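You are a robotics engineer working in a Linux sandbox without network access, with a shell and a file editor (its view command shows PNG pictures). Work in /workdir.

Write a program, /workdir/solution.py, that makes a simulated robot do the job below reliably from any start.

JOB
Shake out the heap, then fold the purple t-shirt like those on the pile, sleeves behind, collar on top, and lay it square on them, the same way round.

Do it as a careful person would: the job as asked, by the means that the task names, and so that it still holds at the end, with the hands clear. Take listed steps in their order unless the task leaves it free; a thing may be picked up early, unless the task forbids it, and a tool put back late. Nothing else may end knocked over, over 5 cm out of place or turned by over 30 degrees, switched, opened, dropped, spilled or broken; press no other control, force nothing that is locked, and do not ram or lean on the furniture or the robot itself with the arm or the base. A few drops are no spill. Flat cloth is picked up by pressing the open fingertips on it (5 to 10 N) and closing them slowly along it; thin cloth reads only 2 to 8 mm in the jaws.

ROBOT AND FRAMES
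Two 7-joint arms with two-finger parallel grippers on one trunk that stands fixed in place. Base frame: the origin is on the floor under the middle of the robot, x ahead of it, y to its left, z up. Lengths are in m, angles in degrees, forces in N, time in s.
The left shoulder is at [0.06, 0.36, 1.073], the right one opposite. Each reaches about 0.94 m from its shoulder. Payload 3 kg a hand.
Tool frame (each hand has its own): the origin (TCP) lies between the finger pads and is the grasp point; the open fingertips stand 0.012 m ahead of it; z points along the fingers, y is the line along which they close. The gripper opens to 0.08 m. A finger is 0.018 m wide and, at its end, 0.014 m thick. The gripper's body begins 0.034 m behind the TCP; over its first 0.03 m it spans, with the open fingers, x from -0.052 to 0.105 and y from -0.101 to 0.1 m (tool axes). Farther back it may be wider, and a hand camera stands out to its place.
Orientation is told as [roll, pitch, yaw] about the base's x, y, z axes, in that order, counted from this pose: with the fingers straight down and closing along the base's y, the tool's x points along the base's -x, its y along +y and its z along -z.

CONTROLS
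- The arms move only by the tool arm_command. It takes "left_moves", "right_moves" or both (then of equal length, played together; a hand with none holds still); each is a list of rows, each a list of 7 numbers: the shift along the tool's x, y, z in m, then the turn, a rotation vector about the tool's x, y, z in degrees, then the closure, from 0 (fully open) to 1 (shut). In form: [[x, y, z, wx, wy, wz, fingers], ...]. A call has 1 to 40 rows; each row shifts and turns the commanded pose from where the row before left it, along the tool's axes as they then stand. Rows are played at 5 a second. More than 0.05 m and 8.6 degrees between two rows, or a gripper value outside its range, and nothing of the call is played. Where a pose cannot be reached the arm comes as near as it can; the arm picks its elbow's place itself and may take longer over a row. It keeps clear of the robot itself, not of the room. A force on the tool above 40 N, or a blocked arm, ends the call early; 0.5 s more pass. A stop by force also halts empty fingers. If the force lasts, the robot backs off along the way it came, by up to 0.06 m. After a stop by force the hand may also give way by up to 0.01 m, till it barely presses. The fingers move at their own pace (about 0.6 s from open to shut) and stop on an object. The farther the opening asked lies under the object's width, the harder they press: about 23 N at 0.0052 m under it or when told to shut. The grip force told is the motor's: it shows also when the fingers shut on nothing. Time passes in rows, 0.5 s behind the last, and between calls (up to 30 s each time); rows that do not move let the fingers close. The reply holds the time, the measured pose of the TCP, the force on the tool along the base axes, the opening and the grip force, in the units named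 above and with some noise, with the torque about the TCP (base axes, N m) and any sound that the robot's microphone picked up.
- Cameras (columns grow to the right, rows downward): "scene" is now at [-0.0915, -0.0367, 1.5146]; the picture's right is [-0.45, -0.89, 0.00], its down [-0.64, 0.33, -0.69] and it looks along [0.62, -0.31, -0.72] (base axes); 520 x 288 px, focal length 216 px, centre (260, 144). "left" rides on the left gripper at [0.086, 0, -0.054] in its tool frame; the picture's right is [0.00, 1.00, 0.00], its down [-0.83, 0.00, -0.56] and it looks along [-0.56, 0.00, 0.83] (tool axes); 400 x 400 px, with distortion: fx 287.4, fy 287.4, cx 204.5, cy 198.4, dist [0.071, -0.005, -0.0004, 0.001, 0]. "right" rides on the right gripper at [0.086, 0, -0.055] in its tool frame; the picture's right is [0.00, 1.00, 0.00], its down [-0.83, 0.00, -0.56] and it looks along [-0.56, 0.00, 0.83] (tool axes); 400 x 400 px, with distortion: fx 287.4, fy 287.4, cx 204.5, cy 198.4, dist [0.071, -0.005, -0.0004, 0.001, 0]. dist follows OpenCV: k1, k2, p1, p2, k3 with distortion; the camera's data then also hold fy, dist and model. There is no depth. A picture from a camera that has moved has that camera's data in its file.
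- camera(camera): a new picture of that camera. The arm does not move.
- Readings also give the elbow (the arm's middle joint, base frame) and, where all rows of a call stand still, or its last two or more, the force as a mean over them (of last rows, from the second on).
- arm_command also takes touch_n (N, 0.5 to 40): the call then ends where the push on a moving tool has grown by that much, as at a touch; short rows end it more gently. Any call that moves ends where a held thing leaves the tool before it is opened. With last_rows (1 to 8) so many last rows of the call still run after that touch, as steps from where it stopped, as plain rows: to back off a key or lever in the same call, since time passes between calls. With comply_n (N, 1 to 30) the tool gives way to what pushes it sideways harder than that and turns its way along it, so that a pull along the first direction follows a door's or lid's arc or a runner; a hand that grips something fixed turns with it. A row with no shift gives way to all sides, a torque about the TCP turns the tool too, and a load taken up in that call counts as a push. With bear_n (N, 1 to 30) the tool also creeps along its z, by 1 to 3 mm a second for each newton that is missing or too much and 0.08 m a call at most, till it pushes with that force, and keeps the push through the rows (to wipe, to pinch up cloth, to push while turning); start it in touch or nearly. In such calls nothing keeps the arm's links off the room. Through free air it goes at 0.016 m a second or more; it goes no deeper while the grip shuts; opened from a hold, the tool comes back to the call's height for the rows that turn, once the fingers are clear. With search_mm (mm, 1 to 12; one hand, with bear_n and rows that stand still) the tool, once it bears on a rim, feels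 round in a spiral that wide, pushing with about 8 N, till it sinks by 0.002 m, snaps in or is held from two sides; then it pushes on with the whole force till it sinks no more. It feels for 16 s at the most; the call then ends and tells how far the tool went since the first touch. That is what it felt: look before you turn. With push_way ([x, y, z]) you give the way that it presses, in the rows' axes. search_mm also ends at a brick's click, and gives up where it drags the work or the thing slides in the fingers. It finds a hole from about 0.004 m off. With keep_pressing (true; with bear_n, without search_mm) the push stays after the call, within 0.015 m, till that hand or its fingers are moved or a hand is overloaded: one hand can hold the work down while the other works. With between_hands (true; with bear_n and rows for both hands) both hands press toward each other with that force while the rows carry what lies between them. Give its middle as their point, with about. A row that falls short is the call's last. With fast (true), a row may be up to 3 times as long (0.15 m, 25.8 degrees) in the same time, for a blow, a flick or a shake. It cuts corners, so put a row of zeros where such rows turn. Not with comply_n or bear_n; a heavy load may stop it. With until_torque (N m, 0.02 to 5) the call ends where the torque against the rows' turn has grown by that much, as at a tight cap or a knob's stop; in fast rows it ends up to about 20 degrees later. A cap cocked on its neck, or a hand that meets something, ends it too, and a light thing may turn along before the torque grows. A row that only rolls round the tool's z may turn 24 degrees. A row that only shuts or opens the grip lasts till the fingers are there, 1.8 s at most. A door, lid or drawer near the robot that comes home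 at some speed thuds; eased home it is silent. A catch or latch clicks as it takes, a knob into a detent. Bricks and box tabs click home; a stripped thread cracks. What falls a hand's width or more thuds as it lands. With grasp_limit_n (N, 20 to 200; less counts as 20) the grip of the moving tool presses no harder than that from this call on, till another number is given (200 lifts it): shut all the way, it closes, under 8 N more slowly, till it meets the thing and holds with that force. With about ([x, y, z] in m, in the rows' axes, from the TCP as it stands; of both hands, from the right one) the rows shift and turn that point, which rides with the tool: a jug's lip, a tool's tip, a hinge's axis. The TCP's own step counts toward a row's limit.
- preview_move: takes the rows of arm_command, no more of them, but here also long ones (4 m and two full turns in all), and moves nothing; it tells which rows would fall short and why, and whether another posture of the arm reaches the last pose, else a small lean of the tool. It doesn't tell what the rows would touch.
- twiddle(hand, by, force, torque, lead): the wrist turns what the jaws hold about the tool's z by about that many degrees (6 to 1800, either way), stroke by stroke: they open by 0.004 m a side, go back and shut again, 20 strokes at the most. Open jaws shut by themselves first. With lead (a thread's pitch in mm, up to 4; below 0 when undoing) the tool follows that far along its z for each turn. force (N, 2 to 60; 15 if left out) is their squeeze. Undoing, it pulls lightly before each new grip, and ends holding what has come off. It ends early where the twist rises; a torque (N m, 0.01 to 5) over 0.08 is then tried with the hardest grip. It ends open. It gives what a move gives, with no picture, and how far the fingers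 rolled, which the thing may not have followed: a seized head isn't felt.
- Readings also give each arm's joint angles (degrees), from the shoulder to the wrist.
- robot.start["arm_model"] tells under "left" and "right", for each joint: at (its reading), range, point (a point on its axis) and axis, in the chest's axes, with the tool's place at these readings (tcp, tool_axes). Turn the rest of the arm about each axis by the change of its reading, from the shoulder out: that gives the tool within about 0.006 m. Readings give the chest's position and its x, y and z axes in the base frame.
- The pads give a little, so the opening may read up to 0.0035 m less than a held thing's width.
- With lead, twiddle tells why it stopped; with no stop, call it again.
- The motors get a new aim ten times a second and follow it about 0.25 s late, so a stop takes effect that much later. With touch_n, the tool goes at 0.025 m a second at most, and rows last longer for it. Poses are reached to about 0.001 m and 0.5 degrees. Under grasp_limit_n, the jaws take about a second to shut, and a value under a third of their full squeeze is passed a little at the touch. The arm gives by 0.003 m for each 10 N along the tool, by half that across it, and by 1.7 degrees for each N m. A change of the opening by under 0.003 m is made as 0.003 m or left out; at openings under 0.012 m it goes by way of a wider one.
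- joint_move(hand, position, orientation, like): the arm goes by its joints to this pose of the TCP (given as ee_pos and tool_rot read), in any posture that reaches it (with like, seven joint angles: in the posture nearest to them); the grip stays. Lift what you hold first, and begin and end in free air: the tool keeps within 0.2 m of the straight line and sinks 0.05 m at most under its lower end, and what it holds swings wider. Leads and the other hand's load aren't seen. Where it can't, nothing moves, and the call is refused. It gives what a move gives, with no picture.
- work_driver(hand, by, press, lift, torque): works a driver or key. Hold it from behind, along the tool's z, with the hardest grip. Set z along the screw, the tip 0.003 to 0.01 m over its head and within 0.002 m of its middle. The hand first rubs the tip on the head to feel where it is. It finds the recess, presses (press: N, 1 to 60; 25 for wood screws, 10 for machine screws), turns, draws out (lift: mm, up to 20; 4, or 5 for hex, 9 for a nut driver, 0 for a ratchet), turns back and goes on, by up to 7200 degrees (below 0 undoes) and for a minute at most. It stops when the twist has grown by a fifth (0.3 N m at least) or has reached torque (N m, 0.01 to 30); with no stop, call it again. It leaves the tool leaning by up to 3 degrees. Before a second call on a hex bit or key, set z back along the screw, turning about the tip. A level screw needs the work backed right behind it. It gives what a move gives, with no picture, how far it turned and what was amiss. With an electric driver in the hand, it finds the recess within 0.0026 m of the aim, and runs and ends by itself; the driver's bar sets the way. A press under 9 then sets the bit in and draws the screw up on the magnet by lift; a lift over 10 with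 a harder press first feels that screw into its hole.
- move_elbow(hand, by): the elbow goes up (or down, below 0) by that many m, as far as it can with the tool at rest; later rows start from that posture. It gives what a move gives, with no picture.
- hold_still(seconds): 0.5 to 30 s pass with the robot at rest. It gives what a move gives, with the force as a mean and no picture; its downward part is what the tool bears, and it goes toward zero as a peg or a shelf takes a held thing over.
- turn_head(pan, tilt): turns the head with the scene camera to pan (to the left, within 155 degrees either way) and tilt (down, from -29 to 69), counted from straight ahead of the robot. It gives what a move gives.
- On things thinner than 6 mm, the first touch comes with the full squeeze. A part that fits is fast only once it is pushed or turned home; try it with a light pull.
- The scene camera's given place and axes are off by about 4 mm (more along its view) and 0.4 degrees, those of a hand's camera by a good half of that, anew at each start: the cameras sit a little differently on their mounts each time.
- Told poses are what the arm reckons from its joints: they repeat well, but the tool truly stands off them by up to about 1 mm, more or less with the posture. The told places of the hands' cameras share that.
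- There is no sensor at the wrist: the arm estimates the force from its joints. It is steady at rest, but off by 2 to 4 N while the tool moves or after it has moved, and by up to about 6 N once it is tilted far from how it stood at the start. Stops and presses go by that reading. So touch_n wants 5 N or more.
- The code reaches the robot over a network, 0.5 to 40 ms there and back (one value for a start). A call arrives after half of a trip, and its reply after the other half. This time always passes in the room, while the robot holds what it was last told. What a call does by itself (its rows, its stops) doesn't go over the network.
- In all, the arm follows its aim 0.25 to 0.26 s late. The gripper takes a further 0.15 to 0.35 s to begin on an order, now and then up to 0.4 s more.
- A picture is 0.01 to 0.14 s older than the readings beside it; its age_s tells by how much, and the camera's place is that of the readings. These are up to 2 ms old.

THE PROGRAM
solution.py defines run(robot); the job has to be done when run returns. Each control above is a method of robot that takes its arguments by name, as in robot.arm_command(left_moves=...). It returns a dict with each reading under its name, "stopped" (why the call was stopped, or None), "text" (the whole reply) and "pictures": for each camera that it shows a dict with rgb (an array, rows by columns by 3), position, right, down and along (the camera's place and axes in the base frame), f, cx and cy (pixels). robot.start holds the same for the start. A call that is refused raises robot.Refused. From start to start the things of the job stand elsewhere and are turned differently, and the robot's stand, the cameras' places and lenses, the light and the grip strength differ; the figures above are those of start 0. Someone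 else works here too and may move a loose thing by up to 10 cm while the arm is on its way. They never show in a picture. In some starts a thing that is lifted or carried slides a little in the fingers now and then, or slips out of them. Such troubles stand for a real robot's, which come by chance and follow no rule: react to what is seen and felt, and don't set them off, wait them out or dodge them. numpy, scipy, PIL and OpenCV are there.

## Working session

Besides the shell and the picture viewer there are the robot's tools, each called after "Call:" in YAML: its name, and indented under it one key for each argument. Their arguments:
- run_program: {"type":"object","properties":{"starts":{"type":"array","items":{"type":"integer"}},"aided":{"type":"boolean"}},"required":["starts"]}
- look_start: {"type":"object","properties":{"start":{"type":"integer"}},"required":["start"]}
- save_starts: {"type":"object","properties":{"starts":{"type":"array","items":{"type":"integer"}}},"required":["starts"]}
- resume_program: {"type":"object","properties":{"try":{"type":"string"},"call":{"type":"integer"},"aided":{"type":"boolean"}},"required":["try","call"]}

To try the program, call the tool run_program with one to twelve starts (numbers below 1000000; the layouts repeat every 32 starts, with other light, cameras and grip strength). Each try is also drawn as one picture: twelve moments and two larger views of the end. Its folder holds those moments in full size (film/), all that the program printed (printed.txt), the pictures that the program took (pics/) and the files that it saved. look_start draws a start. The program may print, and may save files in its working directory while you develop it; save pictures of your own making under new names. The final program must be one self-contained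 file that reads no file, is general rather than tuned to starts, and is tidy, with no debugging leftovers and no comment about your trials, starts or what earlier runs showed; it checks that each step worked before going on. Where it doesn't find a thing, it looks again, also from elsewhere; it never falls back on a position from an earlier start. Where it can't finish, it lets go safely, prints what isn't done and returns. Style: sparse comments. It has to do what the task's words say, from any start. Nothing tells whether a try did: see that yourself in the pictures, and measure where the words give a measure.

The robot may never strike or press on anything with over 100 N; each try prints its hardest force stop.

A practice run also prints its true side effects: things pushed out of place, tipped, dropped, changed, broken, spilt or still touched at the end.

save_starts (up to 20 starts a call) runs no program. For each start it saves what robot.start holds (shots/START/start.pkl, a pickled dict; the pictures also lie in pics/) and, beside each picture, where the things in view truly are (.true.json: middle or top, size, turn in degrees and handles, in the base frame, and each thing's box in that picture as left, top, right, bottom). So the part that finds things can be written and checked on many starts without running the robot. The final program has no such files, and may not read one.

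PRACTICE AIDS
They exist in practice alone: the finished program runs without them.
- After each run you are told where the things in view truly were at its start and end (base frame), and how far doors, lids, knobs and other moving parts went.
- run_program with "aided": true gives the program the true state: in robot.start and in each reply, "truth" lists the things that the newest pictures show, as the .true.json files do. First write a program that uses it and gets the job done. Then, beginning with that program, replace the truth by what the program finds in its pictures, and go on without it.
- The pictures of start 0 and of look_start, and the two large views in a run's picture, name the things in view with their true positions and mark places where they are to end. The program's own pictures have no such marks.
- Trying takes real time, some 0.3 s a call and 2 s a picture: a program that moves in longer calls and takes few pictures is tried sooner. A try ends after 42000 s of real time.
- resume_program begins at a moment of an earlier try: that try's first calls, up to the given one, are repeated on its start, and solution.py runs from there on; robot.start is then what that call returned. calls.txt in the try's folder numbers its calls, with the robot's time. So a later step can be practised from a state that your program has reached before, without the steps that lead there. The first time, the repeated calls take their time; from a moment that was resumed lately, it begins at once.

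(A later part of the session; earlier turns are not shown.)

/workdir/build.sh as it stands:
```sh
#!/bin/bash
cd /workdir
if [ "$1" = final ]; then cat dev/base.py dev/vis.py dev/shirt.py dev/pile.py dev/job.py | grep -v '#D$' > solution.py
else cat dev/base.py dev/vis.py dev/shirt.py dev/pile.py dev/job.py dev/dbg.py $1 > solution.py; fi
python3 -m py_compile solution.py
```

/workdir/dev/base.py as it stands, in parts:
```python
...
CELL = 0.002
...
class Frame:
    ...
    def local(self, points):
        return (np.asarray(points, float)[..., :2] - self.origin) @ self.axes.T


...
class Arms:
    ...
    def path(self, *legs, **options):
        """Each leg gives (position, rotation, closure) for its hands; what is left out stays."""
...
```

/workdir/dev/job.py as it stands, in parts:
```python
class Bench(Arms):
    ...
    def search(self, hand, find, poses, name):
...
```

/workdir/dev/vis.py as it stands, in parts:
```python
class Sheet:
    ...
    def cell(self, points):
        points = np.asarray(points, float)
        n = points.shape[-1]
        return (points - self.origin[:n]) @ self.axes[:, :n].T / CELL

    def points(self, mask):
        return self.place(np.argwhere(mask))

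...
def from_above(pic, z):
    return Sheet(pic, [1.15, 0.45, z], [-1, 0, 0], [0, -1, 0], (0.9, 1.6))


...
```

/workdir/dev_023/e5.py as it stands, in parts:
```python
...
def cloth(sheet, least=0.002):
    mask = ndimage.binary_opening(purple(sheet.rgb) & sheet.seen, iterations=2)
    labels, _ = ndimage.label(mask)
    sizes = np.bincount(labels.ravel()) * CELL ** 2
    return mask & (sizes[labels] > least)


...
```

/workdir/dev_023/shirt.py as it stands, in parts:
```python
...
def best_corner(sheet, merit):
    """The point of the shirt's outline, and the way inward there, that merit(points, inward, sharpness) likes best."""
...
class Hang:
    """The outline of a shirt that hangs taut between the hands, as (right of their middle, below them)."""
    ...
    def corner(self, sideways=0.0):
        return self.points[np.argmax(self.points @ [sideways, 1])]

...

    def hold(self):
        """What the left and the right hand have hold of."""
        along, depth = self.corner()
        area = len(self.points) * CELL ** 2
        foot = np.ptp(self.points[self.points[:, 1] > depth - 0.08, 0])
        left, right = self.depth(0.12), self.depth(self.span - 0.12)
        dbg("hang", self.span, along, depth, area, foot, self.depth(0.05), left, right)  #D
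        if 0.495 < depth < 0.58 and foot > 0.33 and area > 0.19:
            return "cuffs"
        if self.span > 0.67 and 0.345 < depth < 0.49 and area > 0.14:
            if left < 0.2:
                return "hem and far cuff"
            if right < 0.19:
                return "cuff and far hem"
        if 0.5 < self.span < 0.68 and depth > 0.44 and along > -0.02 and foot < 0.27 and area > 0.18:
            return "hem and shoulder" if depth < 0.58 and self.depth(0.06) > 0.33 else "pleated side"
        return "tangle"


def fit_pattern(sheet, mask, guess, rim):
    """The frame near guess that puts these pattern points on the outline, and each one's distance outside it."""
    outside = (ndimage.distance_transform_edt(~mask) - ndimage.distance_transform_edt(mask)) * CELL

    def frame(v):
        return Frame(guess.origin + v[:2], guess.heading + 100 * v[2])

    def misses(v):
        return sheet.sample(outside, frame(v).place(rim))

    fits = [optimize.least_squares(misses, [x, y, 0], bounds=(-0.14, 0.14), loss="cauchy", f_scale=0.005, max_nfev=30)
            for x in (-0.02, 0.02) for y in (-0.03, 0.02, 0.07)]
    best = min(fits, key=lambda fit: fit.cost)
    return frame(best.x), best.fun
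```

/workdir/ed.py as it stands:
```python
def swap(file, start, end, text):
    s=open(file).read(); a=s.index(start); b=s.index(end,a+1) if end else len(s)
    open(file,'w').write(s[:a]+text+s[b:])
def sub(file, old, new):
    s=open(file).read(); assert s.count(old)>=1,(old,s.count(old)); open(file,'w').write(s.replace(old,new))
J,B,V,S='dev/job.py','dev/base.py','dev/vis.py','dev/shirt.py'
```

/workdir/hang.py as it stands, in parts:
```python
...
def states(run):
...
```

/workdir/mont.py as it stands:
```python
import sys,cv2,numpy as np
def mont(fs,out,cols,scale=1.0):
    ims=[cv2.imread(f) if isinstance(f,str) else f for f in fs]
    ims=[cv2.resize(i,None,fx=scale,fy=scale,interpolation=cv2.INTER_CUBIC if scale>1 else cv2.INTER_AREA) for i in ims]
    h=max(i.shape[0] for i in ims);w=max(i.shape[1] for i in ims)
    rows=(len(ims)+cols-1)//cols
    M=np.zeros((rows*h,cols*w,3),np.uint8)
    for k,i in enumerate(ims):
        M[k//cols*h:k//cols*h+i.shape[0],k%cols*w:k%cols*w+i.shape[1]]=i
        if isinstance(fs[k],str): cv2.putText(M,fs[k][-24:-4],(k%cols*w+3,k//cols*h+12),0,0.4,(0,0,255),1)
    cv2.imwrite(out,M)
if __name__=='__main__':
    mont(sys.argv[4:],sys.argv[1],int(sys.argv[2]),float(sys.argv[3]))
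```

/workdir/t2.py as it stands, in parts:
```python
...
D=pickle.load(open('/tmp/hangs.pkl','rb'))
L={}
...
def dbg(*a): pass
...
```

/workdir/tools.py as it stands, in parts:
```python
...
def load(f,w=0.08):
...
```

```bash
cd /workdir && sed -n 1,420p dev/job.py
```

```text
class Bench(Arms):
    """The arms at the table: looking at it, and taking hold of cloth."""

    def __init__(self, robot):
        super().__init__(robot)
        self.top = self.table = self.hem_line = self.pile = self.home = None
        self.topped = False
        self.ledge = dict.fromkeys((0, 90, 180, 270), 0.0)

    def spot(self, depth, across, height):
        return at(self.table.place([depth, across]), self.top + height)

    def lack(self, p, R):
        """How much room the hand's body lacks to the table and to the bedpost beside the table's corner."""
        points = p + PALM @ R.T
        (depth, across), height = self.table.local(points).T, points[:, 2] - self.top
        post = np.linalg.norm([depth - 0.047, across + 0.06, np.maximum(height - 0.046, 0)], axis=0) - 0.032
        return max(0.007 - post.min(), 0.012 - np.maximum(height, -depth).min(), 0)

    def pose(self, hand, p, heading, tilt=0.0, floor=0.0):
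        R = lean(hand, p, aim(heading, tilt))
        p = at(p, max(p[2], self.top + floor + 0.018 + 0.036 * abs(R[2, 1])))
        while self.lack(p - UP * floor, R) > 0:
            p = p + UP * 0.003
        return p, R

    def rest(self, hand):
        return self.spot(0.02, 0.3 - 0.38 * SIDE[hand], 0.3), aim(-50 * SIDE[hand]), 0.0

    def pair(self, depth, across, height, span, tilt=25):
        return {h: self.pose(h, self.spot(depth, across - SIDE[h] * span / 2, height), self.table.heading - 60 * SIDE[h], tilt)
                for h in HANDS}

    def view(self, *hands, height=0.004):
        """The table as these hands' cameras show it, each place taken from the nearest that sees it."""
        sheets = [from_above(self.look(h), self.top + height) for h in hands]
        sheet = sheets[0]
        places = sheet.place(np.moveaxis(np.indices(sheet.seen.shape), 0, -1))
        far = [np.linalg.norm(places - self.pos(h), axis=-1) + 9 * ~s.seen for h, s in zip(hands, sheets)]
        sheet.rgb = np.choose(np.argmin(far, 0)[..., None], [s.rgb for s in sheets])
        sheet.seen = (np.min(far, 0) < 9) & (self.table.local(places)[..., 0] < 0.57)
        snap(sheet)  #D
        return sheet

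    def overview(self, left=0.14, right=0.58, height=0.004, swing=0):
        apart = {h: (self.pos(h) + [0, 0.09 * SIDE[h], 0.06],) for h in HANDS if self.span() < 0.33}
        self.path(apart, {h: (self.spot(0.1, across, 0.45), aim(self.table.heading, -8), 0.0) for h, across in zip(HANDS, (left, right))})
        self.unwind("left")
        self.unwind("right", swing)
        return self.view(*HANDS, height=height)

    def search(self, hand, find, poses, name):
        for pose in poses:
            if np.linalg.norm(self.pos(hand) - pose[0]) > 0.01:
                self.move(**{hand: (*pose, 0.0)})
                self.unwind(hand)
            pic = self.look(hand)
            found = find(pic)
            if found:
                return found, pic
        raise Trouble(f"the {name} is not in view")

    def survey(self):
        """Finds the table's corner, its height by touch, and the pile."""
        lefts = [([x, y, 1.2], aim(0, -15)) for x, y in ((0.45, 0.04), (0.5, 0.14), (0.42, -0.04))]
        rights = [([x, y, z], aim(0, -15)) for x, y, z in ((0.58, -0.64, 1.2), (0.62, -0.8, 1.3), (0.62, -0.5, 1.3))]
        self.move(left=lefts[0], right=rights[0])
        self.table, pic = self.search("left", lambda pic: find_table(pic, 0.745), lefts, "table")
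        self.move(left=(at(self.table.place([0.08, 0.1]), 0.79), aim(0)))
        self.path(dict(left=(self.pos("left") - UP * 0.06,), speed=0.012, ease=0), touch_n=5)
        self.top = self.pos("left")[2] - TIP - 0.0007 + 0.0003 * self.force("left")[2]
        self.move(left=(self.pos("left") + UP * 0.12,))
        self.table = find_table(pic, self.top) or self.table
        self.hem_line = max(0.035, self.table.local([0.7, 0.12])[1])
        self.pile = self.home = self.search("right", lambda pic: find_pile(pic, self.top + 0.036, 0), rights, "pile")[0]
        self.note(self.robot.turn_head(pan=-12, tilt=28))
        dbg("survey", self.top, self.table, self.home)  #D

    def stance(self, hand, point, heading, freedom=30, tilt=0):
        """The rotation for a pinch: closing across heading as nearly as reach allows, both fingertips level."""
        p = at(point, self.top + TIP)

        def cost(option):
            flip, turn, slant = option
            R = aim(heading + flip + turn, slant)
            return (2000 * (max(stretch(hand, p, R) - REACH, 0) + self.lack(p, R)) + abs(turn) / 3 + abs(slant - tilt) / 4
                    + flip / 12 + 3 * max(abs(wrist_turn(hand, p, heading + flip + turn)) - 138, 0))

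        flip, turn, slant = min(((f, t, s) for f in (0, 180) for t in range(-freedom, freedom + 1, 15)
                                 for s in range(-36, 19, 6)), key=cost)
        return aim(heading + flip + turn, slant)

    def pinch(self, goals, opening=0.055, thickness=0.004):
        """Presses the open fingertips down and closes them along the cloth; goals gives each hand its stance."""
        closure = 1 - opening / 0.08
        turned = {h: self.stance(h, *goal) for h, goal in goals.items()}
        low = {h: at(goals[h][0], self.top + thickness + 0.009 * abs(R[2, 0])) - TIP * R[:, 2] for h, R in turned.items()}
        span = np.linalg.norm(low["left"] - low["right"]) if len(low) == 2 else 1
        mark([g[0] for g in goals.values()])  #D
        if span < 0.215:
            raise Trouble("the cloth is too narrow for both hands")
        self.path({h: (low[h] + [0, 0.09 * SIDE[h], 0.16], R, closure) for h, R in turned.items() if span < 0.33},
                  {h: (low[h] + UP * 0.066, R, closure) for h, R in turned.items()} | {"speed": 0.2 if span < 0.33 else 0.4},
                  {h: (low[h] + UP * 0.002,) for h in goals} | {"speed": 0.12})
        try:
            self.grip(goals, [*[closure] * round(1 + 250 * thickness), *np.arange(closure, 0.85, 0.09), 1, 1, 1], bear_n=6)
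        except Trouble:
            self.path({h: (self.pos(h) + UP * 0.003,) for h in goals})
        self.squeeze(*goals)

    def squeeze(self, *hands):
        if min(self.state[h + "_grip_force"] for h in hands) < 14:
            self.grip(hands, [1] * 6)
        self.check(*hands)

    def check(self, *hands):
        for hand in hands:
            if self.width(hand) < 0.001:
                raise Trouble(f"the {hand} hand holds nothing")

    def release(self, *hands, rise=0.08):
        self.path({h: (self.pos(h) + UP * 0.002, None, 0.5) for h in hands},
                  {h: (self.pos(h) + UP * 0.01,) for h in hands} | {"rows": 3, "ease": 0},
                  {h: (self.pos(h) + UP * rise,) for h in hands} | {"speed": 0.2})


class PileWork(Bench):
    """The pile lies out of the left hand's reach, so it is slid to where it is needed and back."""

    def see_pile(self, near):
        heading, distance = azimuth("right", near.origin), np.linalg.norm(near.origin - SHOULDER["right"][:2])
        poses = []
        for height in (0.38, 0.5, 0.62):
            back = max(0.15 * height, distance - 0.85 + 0.45 * height)
            poses.append((at(near.origin - back * way(heading), self.top + height), aim(heading, bearing([height, back + 0.07]) - 34)))
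        level = self.top + 0.036 + 0.012 * self.topped
        dbg("expect", near)  #D
        self.pile = self.search("right", lambda pic: find_pile(pic, level, near.heading, self.topped), poses, "pile")[0]

    def push(self, side, length, bend):
        """Pushes the pile along an arc with the open fingers and sees where it went."""
        course = [pushed(self.pile.origin, self.pile.heading, side, run, bend)
                  for run in np.linspace(0, length, int(length * (1 + abs(bend) / 500) / 0.022) + 2)]
        flip = any(abs(wrist_turn("right", push_point(*pose, side, bend, 0), pose[1] + side)) > 148 for pose in course)
        tilt, low = 7 if self.topped or flip or side == 0 else 0, 0.0045

        def leg(pose, gap, height, **pace):
            tips = at(push_point(*pose, side, bend, gap + self.ledge[side]), self.top + height)
            R = lean("right", tips + UP * TIP, aim(pose[1] + side + 180 * flip, -tilt if flip else tilt), REACH + 0.008)
            return {"right": (tips - TIP * R[:, 2] + UP * 0.054 * abs(R[2, 1]), R, 0.0)} | pace

        # The pads rise as they push, so that their friction does not jam the pile on the table.
        legs = [leg(course[0], 0.035, 0.11), leg(course[0], 0.035, 0.048, speed=0.15), leg(course[0], 0.035, low, speed=0.045, ease=0)]
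        for i in range(0, len(course) - 1, 6):
            stroke = course[i:i + 7]
            legs += [leg(pose, 0, low + 0.0012 * j, speed=0.14 if j else 0.07, ease=0) for j, pose in enumerate(stroke)]
            legs += [leg(stroke[-1], 0.015, low + 0.0012 * len(stroke)), leg(stroke[-1], 0.015, low, rows=2)]
        try:
            self.path(*legs[:-1], leg(course[-1], 0.03, 0.02), leg(course[-1], 0.035, 0.13))
        except Trouble:
            back = self.pos("right") - at(0.015 * way(course[len(course) // 2][1] + side), 0)
            self.path({"right": (back,)}, {"right": (back + UP * 0.12,)})
            return self.see_pile(Frame(*course[len(course) // 2]))
        middle, heading = course[-1]
        self.see_pile(Frame(middle, heading))
        if abs(self.pile.heading - heading) < 4:
            self.ledge[side] += np.clip((self.pile.origin - middle) @ way(heading + side), -0.008, 0.03)

    def drag(self, goal):
        """Draws the pile's middle toward goal with the fingertips pressed on its top."""
        step = at(goal - self.pile.origin, 0)
        p = at(self.pile.origin + 0.05 * way(self.table.heading + 90), self.top + 0.04 + TIP)
        R = self.stance("right", p, azimuth("right", p))
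        self.path({"right": (p + UP * 0.06, R, 0.0)}, {"right": (p + UP * 0.01,), "speed": 0.1})
        self.path({"right": (p - UP * 0.01,), "speed": 0.012, "ease": 0}, touch_n=5)
        with contextlib.suppress(Trouble):
            self.path({"rows": 3}, {"right": (self.pos("right") + step,), "speed": 0.06}, bear_n=14)
        self.move(right=(self.pos("right") + UP * 0.06,))
        self.see_pile(Frame(goal, self.pile.heading))

    def slide_pile(self, goal, near, fence=0.0):
        """Pushes the pile to goal; a long last push ends short, to be finished after a look."""
        for _ in range(9):
            miss = pile_miss(self.pile.origin, self.pile.heading, goal)
            plan = plan_pushes(self.pile, goal, self.table, fence) if miss > near else []
            dbg("plan", miss, plan)  #D
            if not plan:
                break
            side, length, bend = plan[0]
            self.push(side, length - 0.03 * (len(plan) == 1 and length > 0.08), bend)
        return pile_miss(self.pile.origin, self.pile.heading, goal)

    def park_pile(self):
        """Makes room for the length of the shirt."""
        for _ in range(3):
            corners = self.pile.place(PILE / 2 * [[1, -1], [-1, -1]])
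            lack = self.hem_line + 0.755 - self.table.local(corners)[:, 1].min()
            if lack < 0.02:
                return
            turn = np.clip(min(self.table.heading, 0) - self.pile.heading, -100 * lack, 100 * lack)
            length = lack - 0.002 * abs(turn)
            self.push(270, length, turn / length)

    def fetch_pile(self, goal, fence):
        """Draws the pile near, turns it by pushing its near end, and pushes it the rest of the way."""
        self.see_pile(self.pile)
        for _ in range(9):
            turn = goal.heading - self.pile.heading
            staging = self.table.place([0.125, self.table.local(goal.origin)[1] + 0.05 + 0.003 * max(turn, 0)])
            if np.linalg.norm(self.pile.origin - staging) > 0.07:
                self.drag(staging)
            elif turn > 12:
                self.push(0, turn / BEND[1], BEND[1])
            elif self.slide_pile(goal, 0.007, fence) < 0.015:
                return
            else:
                self.drag(staging)
        raise Trouble("the pile would not come within reach of both hands")

    def return_pile(self):
        self.see_pile(self.pile)
        if self.slide_pile(self.home, 0.014) > 0.04:
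            raise Trouble("the pile is not back in its place")


class Opening(PileWork):
    """From the heap to a hold by one hem corner and the shoulder above it."""

    def pick_up(self):
        """Takes the heap by its top, or a shirt that lies flatter by a corner."""
        sheet = self.overview()
        mask = ndimage.binary_fill_holes(cloth(sheet))
        middle = sheet.place(np.unravel_index(np.argmax(ndimage.distance_transform_edt(mask)), mask.shape))[:2]
        if mask.sum() * CELL ** 2 < 0.08:
            self.path(dict(left=self.rest("left"), right=self.pose("right", at(middle, self.top + 0.16), 0) + (0.0,)),
                      dict(right=(at(middle, self.top + 0.042),), speed=0.2))
            self.grip(["right"], [0.4, 1, 1, 1, 1, 1])
            if self.width("right") > 0.001:
                return
            sheet = self.overview()

        def merit(p, inward, sharp):
            depth, across = self.table.local(p).T
            handy = (np.linalg.norm(p - SHOULDER["right"][:2], axis=1) < 0.78) & (depth > 0.02) & (across > 0.1)
            clear = (abs(self.pile.local(p)) > PILE / 2 + 0.06).any(1)
            return np.linalg.norm(p - middle, axis=1) + 0.04 * sharp + handy + clear

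        tip, inward = best_corner(sheet, merit)
        self.move(left=self.rest("left"))
        self.pinch({"right": (tip + 0.03 * inward, bearing(inward))}, opening=0.07)

    def shake(self):
        """Lifts the shirt in the right hand, shakes it and tells how far it hangs down."""
        top = self.spot(0.15, 0.27, 0.85)
        jolts = [dict(right=(top - UP * dip,), speed=0.6, ease=0) for dip in (0.11, 0, 0.11, 0)]
        self.path(dict(right=(at(self.pos("right"), max(self.pos("right")[2], self.top + 0.13)),), ease=0.2),
                  dict(right=self.pose("right", top, azimuth("right", top), 40), left=self.rest("left")), *jolts, dict(rows=2))
        self.check("right")
        sheet = upright(self.look("scene"), top + [0, 0.1, 0], top - [0, 0.1, 0])
        length = top[2] - sheet.points(cloth(sheet))[:, 2].min()
        dbg("length", length)  #D
        return length

    def take_tail(self, hand, length):
        """Trails the lowest end of the hanging shirt on the table and pinches that."""
        toward = self.table.heading - 90
        start = self.table.place([0.15, 0.11 if hand == "left" else 0.16])
        end = start + min(length, 0.4) * way(toward)
        watch = {hand: (at(start + 0.05 * way(toward), self.top + 0.27), aim(toward if hand == "left" else 0, -8), 0.0)}
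        trail = dict(right=self.pose("right", at(end, self.top + max(length - 0.19, 0.15)), azimuth("right", end), 20), speed=0.25)
        self.path(dict(right=self.pose("right", at(start, self.top + length + 0.05), azimuth("right", start), 30), speed=0.3),
                  watch | trail)
        if hand == "right":
            self.path(dict(right=(at(end, self.top + 0.2), aim(0))), dict(right=(at(end, self.top + 0.21), None, 0.0), rows=4), watch)
        tip, inward = best_corner(self.view(hand), lambda p, inward, sharp: 0.04 * sharp - p @ way(toward))
        self.pinch({hand: (tip + 0.02 * inward, toward + np.clip(wrap(bearing(inward) - toward), -45, 45), 45)})

    def spread(self, span, widest):
        """Holds the shirt up, shakes it and draws it taut."""
        low = min(self.pos(h)[2] for h in HANDS)
        jolts = [self.pair(0.1, 0.32, height, span) | {"speed": 0.6, "ease": 0} for height in (0.64, 0.74)]
        self.path({h: (self.pos(h) + UP * 0.12,) for h in HANDS if self.pos(h)[2] < low + 0.05} | {"ease": 0.2},
                  self.pair(0.1, 0.32, 0.74, span), *jolts, {"rows": 2})
        self.raise_elbows()
        while True:
            self.check(*HANDS)
            mask = cloth(upright(self.look("scene"), self.pos("left"), self.pos("right")))
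            sag = np.argmax(mask[:, 265:285].any(1)) * CELL
            pull = (self.force("left") - self.force("right"))[:2] @ self.table.axes[1] / 2
            dbg("spread", span, sag, pull)  #D
            if sag < 0.014 or pull > 3.0 or span > widest - 0.005:
                return Hang(mask, span)
            span = min(span + np.clip(0.7 * sag, 0.015, 0.04), widest)
            self.path(self.pair(0.1, 0.32, 0.74, span) | {"speed": 0.15, "rows": 3})

    def watch(self, hand, goal):
        """Lets go with this hand and looks at a place with its camera."""
        self.release(hand, rise=0.04)
        heading = np.clip(azimuth(hand, goal), -35, 35)
        self.move(**{hand: self.pose(hand, at(goal - 0.05 * way(heading), self.top + 0.3), heading, -12) + (0.0,)})
        return self.view(hand)

    def take_corner(self, hand, hang, sideways):
        """Trails the shirt onto the table and moves one hand over to a corner that hangs free."""
        span, (along, depth) = hang.span, hang.corner(sideways)
        expected = unit([1, -sideways]) @ self.table.axes
        across = np.clip(0.3 - 0.08 * SIDE[hand] - along, max(span / 2 - 0.08, 0.2), span / 2 + 0.1)
        self.path(self.pair(-0.03, max(across, 0.28), depth + 0.1, span),
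                  self.pair(-0.03, max(across, 0.28), depth - 0.03, span) | {"speed": 0.25},
                  self.pair(0.33, across, max(depth - 0.2, 0.15), span, 10) | {"speed": 0.25})
        goal = self.table.place([0.06, across + along])
        tip, inward = best_corner(self.watch(hand, goal), lambda p, inward, sharp:
                                  0.06 * sharp + 0.06 * inward @ expected - np.linalg.norm(p - goal, axis=1) / 2 - 0.4 * p[:, 0])
        point = tip + 0.02 * inward
        point += self.table.axes[0] * max(0.015 - self.table.local(point)[0], 0)
        self.pinch({hand: (point, np.clip(bearing(inward), -45, 45), 45)})
        span = np.hypot(depth, along - SIDE[hand] * span / 2) - 0.025
        return self.spread(span - 0.01, min(span + 0.08, 0.8))

    def take_shoulder(self, hang):
        """Lays the shirt toward the robot, so that its far layer is on top, and takes the shoulder of that layer."""
        span, depth, across = hang.span, hang.corner()[1], hang.span / 2 - 0.04
        self.path(self.pair(0.33, across, depth + 0.05, span) | {"speed": 0.3},
                  self.pair(0.0, across, 0.17, span, 0) | {"speed": 0.22})
        goal = self.table.place([0.27, 0.43])
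        tip, inward = best_corner(self.watch("right", goal), lambda p, inward, sharp:
                                  -abs(self.table.local(p) - [0.33, 0.43]) @ [0.2, 1] - 0.05 * (inward[:, 0] > 0))
        self.pinch({"right": (tip + 0.02 * inward, 115, 15)}, opening=0.05)
        return self.spread(0.6, 0.67)

    def hang_by_tails(self, fewest):
        """Shakes the shirt and takes its lowest end until it hangs at full length; the left hand takes the last one."""
        if not 0.001 < self.width("right") < 0.025:
            self.pick_up()
            fewest = 0
        length = self.shake()
        for count in range(3):
            if length > 0.745 and count >= fewest:
                break
            self.take_tail("right", length)
            length = self.shake()
        self.take_tail("left", length)
        return self.spread(min(self.span() + 0.04, 0.75), 0.8)

    def open_out(self):
        hang = self.hang_by_tails(1)
        for _ in range(7):
            hold = hang.hold()
            dbg("hold", hold)  #D
            if hold == "hem and shoulder":
                return
            if hold == "tangle":
                break
            if hold == "hem and far cuff":
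                hang = self.take_shoulder(hang)
            elif hold == "cuff and far hem":
                hang = self.take_corner("right", hang, 0.2)
            else:
                hang = self.take_corner("left", hang, -0.8 if hold == "cuffs" else 0.0)
        raise Trouble("the shirt did not open out")


class Job(Opening):
    def lay_out(self, hem):
        """Draws the shirt over the table's front edge until it lies flat; the left hand holds it hem from its middle."""
        depth = next(d for d in np.arange(0.37, 0.2, -0.005)
                     if np.linalg.norm(self.table.place([d, self.hem_line]) - SHOULDER["left"][:2]) < 0.845)
        shirt = Frame(self.table.place([depth - FOLD, self.hem_line + 0.005]), self.table.heading + 5)
        held = {"left": (hem, 0.015), "right": (FOLD, 0.01 + np.sqrt(self.span() ** 2 - (hem - FOLD) ** 2))}

        def leg(back, height, farthest, **pace):
            return {h: self.pose(h, at(shirt.place([min(u - back, farthest), v]), self.top + height), shirt.heading - 75 * SIDE[h])
                    for h, (u, v) in held.items()} | pace

        self.path(leg(0, 0.58, -0.28, speed=0.3), leg(0, 0.24, -0.28, speed=0.3),
                  leg(0.07, 0.14, FOLD + 0.015, speed=0.2, ease=0.3), leg(0, 0.025, FOLD, speed=0.15))
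        self.check(*HANDS)
        self.release(*HANDS)
        return Frame(shirt.place([0.02, 0]), shirt.heading)

    def inspect(self, guess):
        """Looks at the laid shirt: its frame, its inner points in that, whether the print shows, and how far it is off flat."""
        sheet = self.overview()
        mask = ndimage.binary_fill_holes(cloth(sheet))
        body = RIM[(RIM[:, 0] < 0.1) & (RIM[:, 0] > -0.28)]
        shirt, misses = fit_pattern(sheet, mask, guess, body)
        outline = shirt.local(sheet.outline(mask))
        crease = np.array([outline[abs(outline[:, 1] - v) < 0.02, 0].max(initial=0) for v in np.arange(0.1, 0.65, 0.1)])
        printed = (abs(shirt.local(sheet.points(sheet.seen & ~purple(sheet.rgb))) - [-0.02, 0.43]) < [0.1, 0.11]).all(1).sum()
        dbg("flat", guess, shirt, np.percentile(abs(misses), [50, 90, 100]), crease, printed)  #D
        mark(shirt.place(RIM), 1)  #D
        error = max(np.percentile(abs(misses), 90), np.abs(crease - FOLD).max() - 0.005)
        return shirt, shirt.local(sheet.points(ndimage.distance_transform_edt(mask) * CELL > 0.016)), printed > 60, error

    def turn_over(self, shirt, inner):
        """Lifts the shirt by the near fold line and lays it on its other face, which folds that side in."""
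        line = inner[abs(inner[:, 0] + FOLD) < 0.004, 1]
        if len(line) == 0 or np.ptp(line) < 0.5:
            raise Trouble("the shirt lies crumpled")
        self.pinch({"left": (shirt.place([-FOLD, line.min()]), shirt.heading - 90, 0),
                    "right": (shirt.place([-FOLD, line.max() - 0.004]), shirt.heading + 90, 0, -6)}, opening=0.045)
        self.spread(self.span() - 0.005, 0.66)
        return self.lay_out(FOLD)

    def fold_side(self, shirt, inner):
        """Draws the shirt nearer by its near side and folds that in, with its sleeve."""
        on_table = inner[(self.table.local(shirt.place(inner)) > [0.03, 0.02]).all(1) & (inner[:, 0] > -0.31)]
        held = {h: on_table[np.argmin((on_table - corner) @ unit(inward) + 0.3 * np.linalg.norm(on_table - corner, axis=1))]
                for h, corner, inward in (("left", HEM * [-1, 1], [1, 1]), ("right", CUFF * [-1, 1], [1, -0.2]))}
        line = np.median([inner[abs(inner[:, 1] - v) < 0.02, 0].max() for v in np.arange(0.3, 0.6, 0.05)]) + 0.016 - 2 * FOLD
        dbg("side", held, line)  #D
        tilts = {"left": -24, "right": 0}
        self.pinch({h: (shirt.place(held[h]), shirt.heading - 80 * SIDE[h], 0, tilts[h]) for h in HANDS}, opening=0.04)
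        shirt = Frame(self.table.place([0.015 - line, 0.075]), self.table.heading)

        def leg(outward, upward, height, short=0.0, **pace):
            roll = Rot.from_rotvec([0, 15, 0], degrees=True).as_matrix()
            return {h: (at(shirt.place([line + outward * (u - line) - short, v]), self.top + height + upward * abs(u - line)),
```

```bash
cd /workdir && sed -n 420,900p dev/job.py; cat dev/x4.py
```

```text
            return {h: (at(shirt.place([line + outward * (u - line) - short, v]), self.top + height + upward * abs(u - line)),
                        roll @ aim(shirt.heading - 80 * SIDE[h], tilts[h])) for h, (u, v) in held.items()} | pace

        self.path({h: (self.pos(h) + UP * 0.02,) for h in HANDS} | {"speed": 0.1}, leg(1, 0, 0.035, -0.01, speed=0.12),
                  leg(0.6, 0.6, 0.02, speed=0.2, ease=0.2), leg(0, 0.88, 0.005, 0.01, speed=0.2, ease=0),
                  leg(-0.6, 0.5, 0.015, 0.025, speed=0.15, ease=0), leg(-1, 0, 0.03, 0.03, speed=0.12, ease=0.3))
        self.check(*HANDS)
        self.release(*HANDS)
        return Frame(shirt.place([line + FOLD, 0]), shirt.heading)

    def end_corners(self, sheet, shirt, end, inset=0.02):
        """Points just inside the near and the far corner at the hem's end (-1) or the collar's (1)."""
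        inner = shirt.local(sheet.points(ndimage.distance_transform_edt(ndimage.binary_fill_holes(cloth(sheet))) * CELL > inset))
        inner = inner[abs(inner[:, 0]) < 0.16]
        if not len(inner):
            raise Trouble("the shirt is not where it was laid")
        return {h: inner[np.argmax(inner @ [-SIDE[h], end])] for h in HANDS}

    def take_end(self, corners, heading, thickness):
        self.pinch({h: (corners[h], heading + 6 - 64 * SIDE[h], 0, 15 - 3 * SIDE[h]) for h in HANDS}, 0.04, thickness)
        return {h: (self.pos(h) + UP * 0.03,) for h in HANDS} | {"speed": 0.1, "ease": 0.2}

    def abreast(self, frame, span, along, height, tilt=26, floor=0.0, **pace):
        """Both hands on a line across the strip, the left one at its near edge."""
        return {h: self.pose(h, at(frame.place([-SIDE[h] * span / 2, along]), self.top + height), frame.heading + 5 - 65 * SIDE[h], tilt, floor)
                for h in HANDS} | {"speed": 0.16, "ease": 0.2} | pace

    def collar_end(self, shirt):
        sheet = from_above(self.look("scene"), self.top + 0.006)
        snap(sheet)  #D
        points = shirt.local(sheet.points(cloth(sheet)))
        return np.percentile(points[abs(points[:, 0]) < 0.1, 1], 99.8)

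    def fold_across(self, shirt):
        """Draws the strip to the left by its hem and lays the hem on the shoulders."""
        sheet = self.overview(height=0.008, swing=35)
        hem, shoulders = (self.end_corners(sheet, shirt, end, 0.013) for end in (-1, 1))
        dbg("strip", hem, shoulders)  #D
        lift = self.take_end({h: shirt.place(hem[h]) for h in HANDS}, shirt.heading, 0.006)
        span = self.span() + 0.034
        strip = Frame(shirt.place([0, shirt.local(self.table.place([0.16, 0.075]))[1]]), shirt.heading)
        self.path(lift, self.abreast(strip, span, -0.01, 0.14), self.abreast(strip, span, -0.11, 0.39, 32, ease=0.5))
        self.check(*HANDS)
        collar = np.clip(self.collar_end(strip), 0.29, 0.45)
        dbg("drawn", collar)  #D
        self.path(*[self.abreast(strip, span, collar - back, height, 24) for back, height in ((0.37, 0.3), (0.2, 0.17), (0.075, 0.035))])
        self.release(*HANDS)
        return strip

    def double_back(self, strip, skew=-18):
        """Begins to roll the packet over: draws it left by its fold and lays that on the collar's end."""
        sheet = self.overview(0.12, 0.5, 0.012, 35)
        fold = self.end_corners(sheet, strip, -1, 0.014)
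        dbg("packet", fold, self.end_corners(sheet, strip, 1, 0.014))  #D
        lift = self.take_end({h: strip.place(fold[h]) for h in HANDS}, strip.heading, 0.011)
        span = self.span()
        self.path(lift, self.abreast(strip, span, -0.03, 0.12), self.abreast(strip, span, -0.115, 0.19, 30, ease=0.5))
        self.check(*HANDS)
        collar = np.clip(self.collar_end(strip), 0.06, 0.18)
        dbg("drawn", collar)  #D
        ahead = Frame(strip.place([0, collar]), strip.heading + skew)
        self.path(self.abreast(Frame(strip.origin, strip.heading + skew / 2), span, collar - 0.12, 0.14), self.abreast(ahead, span, -0.005, 0.045, 22))
        self.release(*HANDS)
        return ahead

    def roll_on(self, ahead, rise=0.04):
        sheet = self.overview(0.1, 0.48, 0.015, 35)
        fold = self.end_corners(sheet, ahead, 1, 0.014)
        dbg("doubled", fold)  #D
        lift = self.take_end({h: ahead.place(fold[h]) for h in HANDS}, ahead.heading, 0.018)
        span = self.span()
        self.path(lift, self.abreast(ahead, span, 0.04, 0.07 + rise), self.abreast(ahead, span, 0.2, 0.11 + rise))
        self.look("scene")  #D
        self.path(self.abreast(ahead, span, 0.3, 0.08 + rise, 22, rise + 0.01), self.abreast(ahead, span, 0.35, 0.03 + rise, 18, rise + 0.01, ease=0.6))
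        self.release(*HANDS)

    def make_strip(self):
        """Ends with the shirt face down, both sides and sleeves folded onto its back."""
        self.open_out()
        shirt, inner, printed, error = self.inspect(self.lay_out(HEM[0] - 0.015))
        for count in range(4):
            shirt, inner, printed, error = self.inspect(self.turn_over(shirt, inner))
            if not printed and error < 0.025:
                return self.fold_side(shirt, inner)
            if error > 0.08:
                break
        raise Trouble("the shirt would not lie flat")


def run(robot):
    job = Job(robot)
    job.survey()
    try:
        job.park_pile()
        for attempt in range(3):
            try:
                shirt = job.make_strip()
                break
            except Trouble as trouble:
                print("again:", trouble)
                if job.state["time"] > 130: raise
                job.release("left", rise=0.02)
        job.fold_across(shirt)
        job.stack(shirt)
        job.topped = True
        job.return_pile()
    except Trouble as trouble:
        print("not done:", trouble)
        job.look("scene")


def setup(robot):
    job = Job(robot)
    job.top, job.table = 0.7487, Frame([0.4569, 0.1022], -2.5)
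    job.home, job.size = Frame([0.6746, -0.6748], 9.7), np.array([0.3449, 0.2737])
    job.pile, job.ledge, job.topped = Frame([0.6941, -0.829], 3.4), dict.fromkeys((-90, 0, 90, 180), 0.0), False
    job.hem_line = max(0.035, job.table.local([0.7, 0.12])[1])
    play = job.play
    def soft(*a, **k):
        try: return play(*a, **k)
        except Trouble as e:
            print(CALLS[0], e)
            if job.width('left') > 0.02: raise
    job.play = soft
    job.check = lambda *h: None
    return job


def run(robot):
    job = setup(robot)
    shirt, inner, printed, error = job.inspect(Frame([0.749, 0.0771], -0.1))
    shirt = job.fold_side(shirt, inner)
    ahead = job.double_back(job.fold_across(shirt), -6)
    job.roll_on(ahead, 0.0)
    job.overview(0.1, 0.48, 0.012)
```

```bash
cd /workdir && cat cls.py t2.py show.py tr.py story.py raw.py mk.sh; ls; ls tries 2>/dev/null | tail -20
```

```text
from hang import *
import pickle
def data(runs):
    out=[]
    for run in runs:
        if not os.path.exists(run+'/trace.txt'): continue
        try: S=states(run)
        except Exception as e: print(run,e); continue
        for s,n in zip(S,S[1:]+[{'where':''}]):
            if 'spread' in s['where'] and 'spread' not in n['where'] and s['T'] is not None and 'turn_over' not in s['where']:
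                sh=upright(load(s['file']),s['l'],s['r']); lab=''
                for h in 'lr':
                    d=np.linalg.norm(s['T']-s[h],axis=1); k=np.argmin(d); lab+=['H+','H-','C-','C+','N '][k]+'%02d '%(100*d[k])
                try: out.append((run[5:].replace('_start','/')+':%d'%s['call'],cloth(sh),np.linalg.norm(s['l']-s['r']),lab,sh.rgb,sh.cell(s['T']),s['where']))
                except Trouble: pass
    return out
if __name__=='__main__':
    D=data(sorted(glob.glob('runs/0*')))
    D.sort(key=lambda d:(d[3][0],d[3][5],d[3][1]==d[3][6]))
    pickle.dump(D,open('/tmp/hangs.pkl','wb')); print(len(D))
from hang import *
import pickle
D=pickle.load(open('/tmp/hangs.pkl','rb'))
L={}
for i in list(range(26)): L[i]='CC'
for i in range(26,47): L[i]='CHf'
for i in range(47,67): L[i]='HCf'
for i in list(range(67,85))+[96,103]: L[i]='HCn'
for i in range(85,91): L[i]='HH'
for i in (91,92,93,95,97,98,99,100,106): L[i]='HN'
for i in (82,83,101,102,104,107): L[i]='HS'
L[110]='SH'
for i in (6,13,17,27,28,31,32,37,40,41,53,63,94,105,108,109,111,66,38): L[i]='tangle'

def dbg(*a): pass
if __name__=='__main__':
  for i in sorted(L,key=lambda i:L[i]):
    H=Hang(D[i][1],D[i][2]); p=H.points; along,depth=H.corner(); low=p[p[:,1]>depth-0.1,0]; tip=p[p[:,1]>depth-0.03,0].mean()
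    print(i,L[i],'s%d a%d d%d A%d f%d m%d | %d %d  %d %d'%tuple(100*np.array([H.span,along,depth,len(p)*CELL**2,np.ptp(low),H.corner(-0.3)[0]+H.corner(0.3)[0],H.depth(0.06),H.depth(0.12),H.depth(H.span-0.12),H.depth(H.span-0.02)])),end='\n' if i%2 else '   ##   ')
from hang import *
import pickle
D=pickle.load(open('/tmp/hangs.pkl','rb'))
ims=[]
for i,(name,mask,span,lab,rgb,T,where) in enumerate(D):
    im=np.full((380,440,3),255,np.uint8); m=mask[:380,55:495]
    im[m]=np.clip(rgb[:380,55:495,::-1]*1.5,0,255).astype(np.uint8)[m]
    for k,c in enumerate(T): cv2.putText(im,'HHCCN'[k],(int(c[1])-62,int(c[0])+12),0,1.0,(0,170,0),3)
    cv2.putText(im,'%d %.2f %s'%(i,span,where.split('<')[2][:8]),(3,370),0,1.1,(0,0,255),2); im[:,-2:]=0; ims.append(im)
mont(ims,'pics/m.png',12,0.37)
import sys,re,glob
for a in sys.argv[1:]:
    run,calls=a.split(':'); want=set()
    for c in calls.split(','):
        c=c.split('-'); want|=set(range(int(c[0]),int(c[-1])+1))
    on=False; print('==',run)
    for l in open(glob.glob('runs/%s_*start%s*'%tuple(run.split('_')))[0]+'/trace.txt'):
        if re.match(r'\d+ ',l): on=int(l.split()[0]) in want
        if on and not l.startswith(('    T','    ! stops')): print(l.rstrip().replace('the force on the tool passed its limit','').replace('out of reach, approached as far as the arm can','OOR').split('(the readings')[0][:210])
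from hang import *
def story(run,lo=0,hi=999,skip=('take_tail','pick_up','see_pile','shake','survey')):
    S=states(run); ims=[]
    for s,n in zip(S,S[1:]+[{'where':''}]):
        if not max(lo,14)<=s['call']<=hi or any(k in s['where'] for k in skip): continue
        f=run+'/v%03d.jpg'%s['call']; im=None
        if 'spread' in s['where'] and 'spread' not in n['where']:
            sh=upright(load(s['file']),s['l'],s['r']); im=np.clip(sh.rgb[:350,50:500,::-1]*1.5,0,255).astype(np.uint8).copy()
            if s['T'] is not None:
                for k,c in enumerate(sh.cell(s['T'])): cv2.putText(im,'HHCCN'[k],(int(c[1])-54,int(c[0])+5),0,0.7,(0,200,0),2)
        elif os.path.exists(f): im=cv2.imread(f)[80:430,130:580].copy()
        if im is not None:
            cv2.putText(im,run.split('start')[1]+' %d'%s['call'],(3,340),0,0.8,(0,0,255),2); ims.append(im)
    return ims
if __name__=='__main__':
    cols=int(sys.argv[1]); ims=[]
    for a in sys.argv[2:]:
        a=a.split(':'); ims+=story(glob.glob('runs/%s_*start%s'%tuple(a[0].split('_')))[0],*map(int,a[1:]))
    mont(ims,'pics/m.png',cols,min(1.3,1800/450/cols))
from hang import *
# raw.py COLS SCALE 018_0:117,119 ... : raw pictures by call number
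ims=[]
for a in sys.argv[3:]:
    r,c=a.split(':'); S={s['call']:s for s in states(glob.glob('runs/%s_*start%s'%tuple(r.split('_')))[0])}
    for k in c.split(','):
        im=cv2.imread(S[int(k)]['file'])
        if im.shape[1]==520: im=cv2.resize(im[68:288,150:450],(545,400),interpolation=cv2.INTER_CUBIC)
        cv2.putText(im,r+' '+k,(3,15),0,0.5,(0,0,255),1); ims.append(im)
mont(ims,'pics/m.png',int(sys.argv[1]),float(sys.argv[2]))
cd /workdir; for s in "$@"; do python3 mock.py $s > /tmp/m$s 2>&1 & done; wait; for s in "$@"; do echo == $s; tail -n 25 /tmp/m$s; grep -h '^#' mock/$s/trace.txt | grep 'packet\|handy\|plan' | cut -c1-150; done
__pycache__
build.sh
cls.py
dev
dev_023
ed.py
feat.py
gaps.py
hang.py
ik.py
mk.sh
mock
mock.py
mont.py
ortho0.py
p1.py
pics
pinches.py
raw.py
runs
shots
show.py
solution.py
start0
story.py
swiv.py
t1.py
t2.py
t3.py
tools.py
tr.py
```

```bash
cd /workdir && cp -r dev dev_024 && cat > /tmp/e.py <<'EOF'
from ed import *
swap(S,'    def hold(self):','def fit_pattern','''    def hold(self):
        """What the left and the right hand have hold of."""
        along, depth = self.corner()
        foot = np.ptp(self.points[self.points[:, 1] > depth - 0.1, 0])
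        dbg("hang", self.span, along, depth, len(self.points) * CELL ** 2, foot, self.depth(0.06))  #D
        if len(self.points) * CELL ** 2 < 0.15 or self.span < 0.45:
            return "tangle"
        if 0.46 < depth < 0.56 and foot > 0.345:
            return "cuffs"
        if self.span > 0.63 and depth < 0.5:
            if foot > 0.45:
                return "tangle"
            return "cuff and far hem" if along > -0.05 and self.depth(0.12) > self.depth(self.span - 0.12) else "hem and far cuff"
        if along > 0.14 and self.span > 0.575 and self.depth(0.06) > 0.3 and self.depth(self.span - 0.02) > 0.35:
            return "hem and shoulder"
        return "side and hem" if along > 0 and self.depth(0.06) < 0.3 else "hem and side"


''')
EOF
PYTHONPATH=. python3 /tmp/e.py; ./build.sh; head -30 hang.py; ls /tmp/hangs.pkl; cat > t4.py <<'EOF'
from t2 import *
import collections
C=collections.defaultdict(list)
for i in sorted(L):
    C[L[i],Hang(D[i][1],D[i][2]).hold()].append(i)
for k in sorted(C): print(k,len(C[k]),C[k][:14])
EOF
python3 t4.py
```

```text
from tools import *
import re,os
def states(run):
    L=open(run+'/trace.txt').read().split('\n'); out=[]; P={}
    fs=sorted(glob.glob(run+'/pics/*.png'),key=lambda f:int(os.path.basename(f).split('_')[0]))
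    fs=[f for f in fs if not os.path.basename(f).startswith('000')]; k=0; fs=fs[len(fs)-sum(bool(re.match(r'\d+ \S+ look',l)) for l in L):]
    for i,l in enumerate(L):
        if l.startswith('    l ') or l.startswith('    r '): P[l[4]]=np.array(eval(l.split()[1])); P[l[4]+'w']=float(l.split()[6])
        if l.startswith('# survey'): P['top']=float(l.split()[2])
        if re.match(r'\d+ \S+ look',l):
            T=None
            if L[i+1].startswith('    T'): t=L[i+1].split(); T=np.array(eval(t[1])+[eval(t[2])])
            out.append(dict(P,file=fs[k],call=int(l.split()[0]),where=l.split()[2],T=T)); k+=1
    return out
if __name__=='__main__':
    ims=[]
    for run in sys.argv[1:]:
        S=states(run)
        for s,n in zip(S,S[1:]+[{'where':''}]):
            if 'spread' in s['where'] and 'spread' not in n['where']:
                sh=upright(load(s['file']),s['l'],s['r']); im=sh.rgb[:360,40:510,::-1].copy()
                im=np.clip(im*1.5,0,255).astype(np.uint8)
                if s['T'] is not None:
                    for k,c in enumerate(sh.cell(s['T'])): cv2.putText(im,'HHCCN'[k],(int(c[1])-44,int(c[0])+5),0,0.7,(0,200,0),2)
                cv2.putText(im,s['file'][5:16]+' %d'%s['call'],(3,350),0,0.7,(0,0,255),2); ims.append(im)
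        while len(ims)%5 and len(sys.argv)<8: ims.append(ims[0]*0)
    mont(ims,'pics/m.png',5,0.72)
/tmp/hangs.pklTraceback (most recent call last):
  File "/workdir/t4.py", line 5, in <module>
    C[L[i],Hang(D[i][1],D[i][2]).hold()].append(i)
           ~~~~~~~~~~~~~~~~~~~~~~~~~~^^
  File "<string>", line 55, in hold
NameError: name 'dbg' is not defined
```

```bash
cd /workdir && cat tools.py | head -20; sed -i 's/^from t2 import \*/from t2 import *\nimport tools; tools.dbg=lambda *a:None/' t4.py; python3 t4.py
```

```text
import json,glob,sys,numpy as np,cv2
from mont import mont
exec(open('/workdir/dev/base.py').read())
exec(open('/workdir/dev/vis.py').read())
def load(f,w=0.08):
    f=f.replace('.png','')
    p=json.load(open(f+'.json'))
    for k in ('position','right','down','along','dist'):
        if k in p: p[k]=np.array(p[k],float)
    p['rgb']=cv2.imread(f+'.png')[...,::-1].copy()
    if 'dist' in p:
        y=p['right'];z=-0.5632*p['down']+0.8264*p['along'];x=np.cross(y,z);R=np.column_stack([x,y,z])
        p['tcp']=p['position']-R@[0.086,0,-0.054]
        p['fingers']=finger_corners(p['tcp'],R,w)
    return p
def wall(p,x,y0=0.45,y1=-0.65,z0=1.6,z1=0.7,res=0.002):
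    Z,Y=np.meshgrid(np.arange(z0,z1,-res),np.arange(y0,y1,-res),indexing='ij')
    uv=project(p,np.stack([Z*0+x,Y,Z],-1)).astype(np.float32)
    return cv2.remap(p['rgb'][...,::-1],uv[...,0],uv[...,1],cv2.INTER_CUBIC)
def top(p,z,x0=1.1,x1=0.3,y0=0.3,y1=-0.95,res=0.002,grid=True):
('CC', 'cuffs') 23 [0, 1, 2, 3, 4, 5, 7, 8, 9, 10, 11, 12, 14, 15]
('CHf', 'cuff and far hem') 13 [26, 29, 30, 33, 34, 35, 36, 39, 42, 43, 44, 45, 46]
('HCf', 'cuffs') 1 [50]
('HCf', 'hem and far cuff') 16 [47, 48, 49, 51, 52, 54, 55, 56, 57, 58, 59, 60, 61, 62]
('HCn', 'cuffs') 2 [77, 79]
('HCn', 'hem and side') 13 [67, 68, 69, 70, 71, 72, 73, 74, 75, 76, 78, 80, 84]
('HCn', 'side and hem') 3 [81, 96, 103]
('HH', 'tangle') 6 [85, 86, 87, 88, 89, 90]
('HN', 'hem and far cuff') 2 [91, 93]
('HN', 'tangle') 7 [92, 95, 97, 98, 99, 100, 106]
('HS', 'hem and shoulder') 6 [82, 83, 101, 102, 104, 107]
('SH', 'hem and side') 1 [110]
('tangle', 'cuff and far hem') 1 [38]
('tangle', 'tangle') 18 [6, 13, 17, 27, 28, 31, 32, 37, 40, 41, 53, 63, 66, 94]
```

```bash
cd /workdir && sed -n 20,60p tools.py; grep -l take_shoulder runs/*/trace.txt | wc -l; cat > t5.py <<'EOF'
from hang import *
import tools; tools.dbg=lambda *a:None
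ims=[]
for run in sorted(glob.glob('runs/0*')):
    if not os.path.exists(run+'/trace.txt'): continue
    txt=open(run+'/trace.txt').read()
    if 'take_shoulder' not in txt: continue
    m=re.search(r'# survey (\S+) (Frame\(\S+\))',txt)
    if not m: continue
    top=float(m.group(1)); table=eval(m.group(2))
    S={s['call']:s for s in states(run)}
    calls=[int(c) for c in re.findall(r'\n(\d+) \S+ watch<take_shoulder',txt)]
    for c in calls:
        if c+1 not in S: continue
        s=S[c+1]; sheet=from_above(load(s['file']),top+0.004)
        mask=ndimage.binary_fill_holes(cloth(sheet))
        cuff,_=best_corner(sheet,lambda p,inward,sharp: table.local(p)@[1,0.15]+0.02*sharp)
        tip,inward=best_corner(sheet,lambda p,inward,sharp: -abs(np.linalg.norm(p-cuff,axis=1)-0.222)+0.1*table.local(p)[:,1])
        im=np.clip(sheet.rgb[...,::-1]*1.4,0,255).astype(np.uint8).copy(); im[~sheet.seen]//=3
        for q,col in ((cuff,(0,0,255)),(tip+0.02*inward,(0,255,0))):
            k=sheet.cell(q); cv2.circle(im,(int(k[1]),int(k[0])),5,col,2)
        nxt=re.search(r'\n%d \S+ .*\n.*\n    r (\S+)'%(c+3),txt)
        if nxt:
            k=sheet.cell(np.array(eval(nxt.group(1)))[:2]); cv2.drawMarker(im,(int(k[1]),int(k[0])),(0,255,255),0,10,2)
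        if s['T'] is not None:
            for j,k in enumerate(sheet.cell(s['T'][:,:2])): cv2.putText(im,'HHCCN'[j],(int(k[1])-4,int(k[0])+5),0,0.6,(255,255,0),2)
        h=re.search(r'# hang (\S+)',txt[txt.index('\n%d '%(c+1)):])
        im=im[100:400,200:520].copy(); cv2.putText(im,run[5:].replace('_start','/')+':%d %s'%(c,h.group(1) if h else ''),(3,290),0,0.6,(0,0,255),2); ims.append(im)
print(len(ims)); mont(ims,'pics/m.png',6,0.9)
EOF
python3 t5.py
```

```text
def top(p,z,x0=1.1,x1=0.3,y0=0.3,y1=-0.95,res=0.002,grid=True):
    X,Y=np.meshgrid(np.arange(x0,x1,-res),np.arange(y0,y1,-res),indexing='ij')
    uv=project(p,np.stack([X,Y,X*0+z],-1)).astype(np.float32)
    im=cv2.remap(p['rgb'][...,::-1],uv[...,0],uv[...,1],cv2.INTER_CUBIC)
    if grid:
        for x in np.arange(0,1.3,0.1):
            for y in np.arange(-1.2,0.5,0.1):
                cv2.circle(im,(int(round((y0-y)/res)),int(round((x0-x)/res))),2 if abs(y)<1e-6 or abs(x-0.5)<1e-6 else 1,(0,0,255),-1)
    return im
exec(open('/workdir/dev/shirt.py').read())
4
6
```

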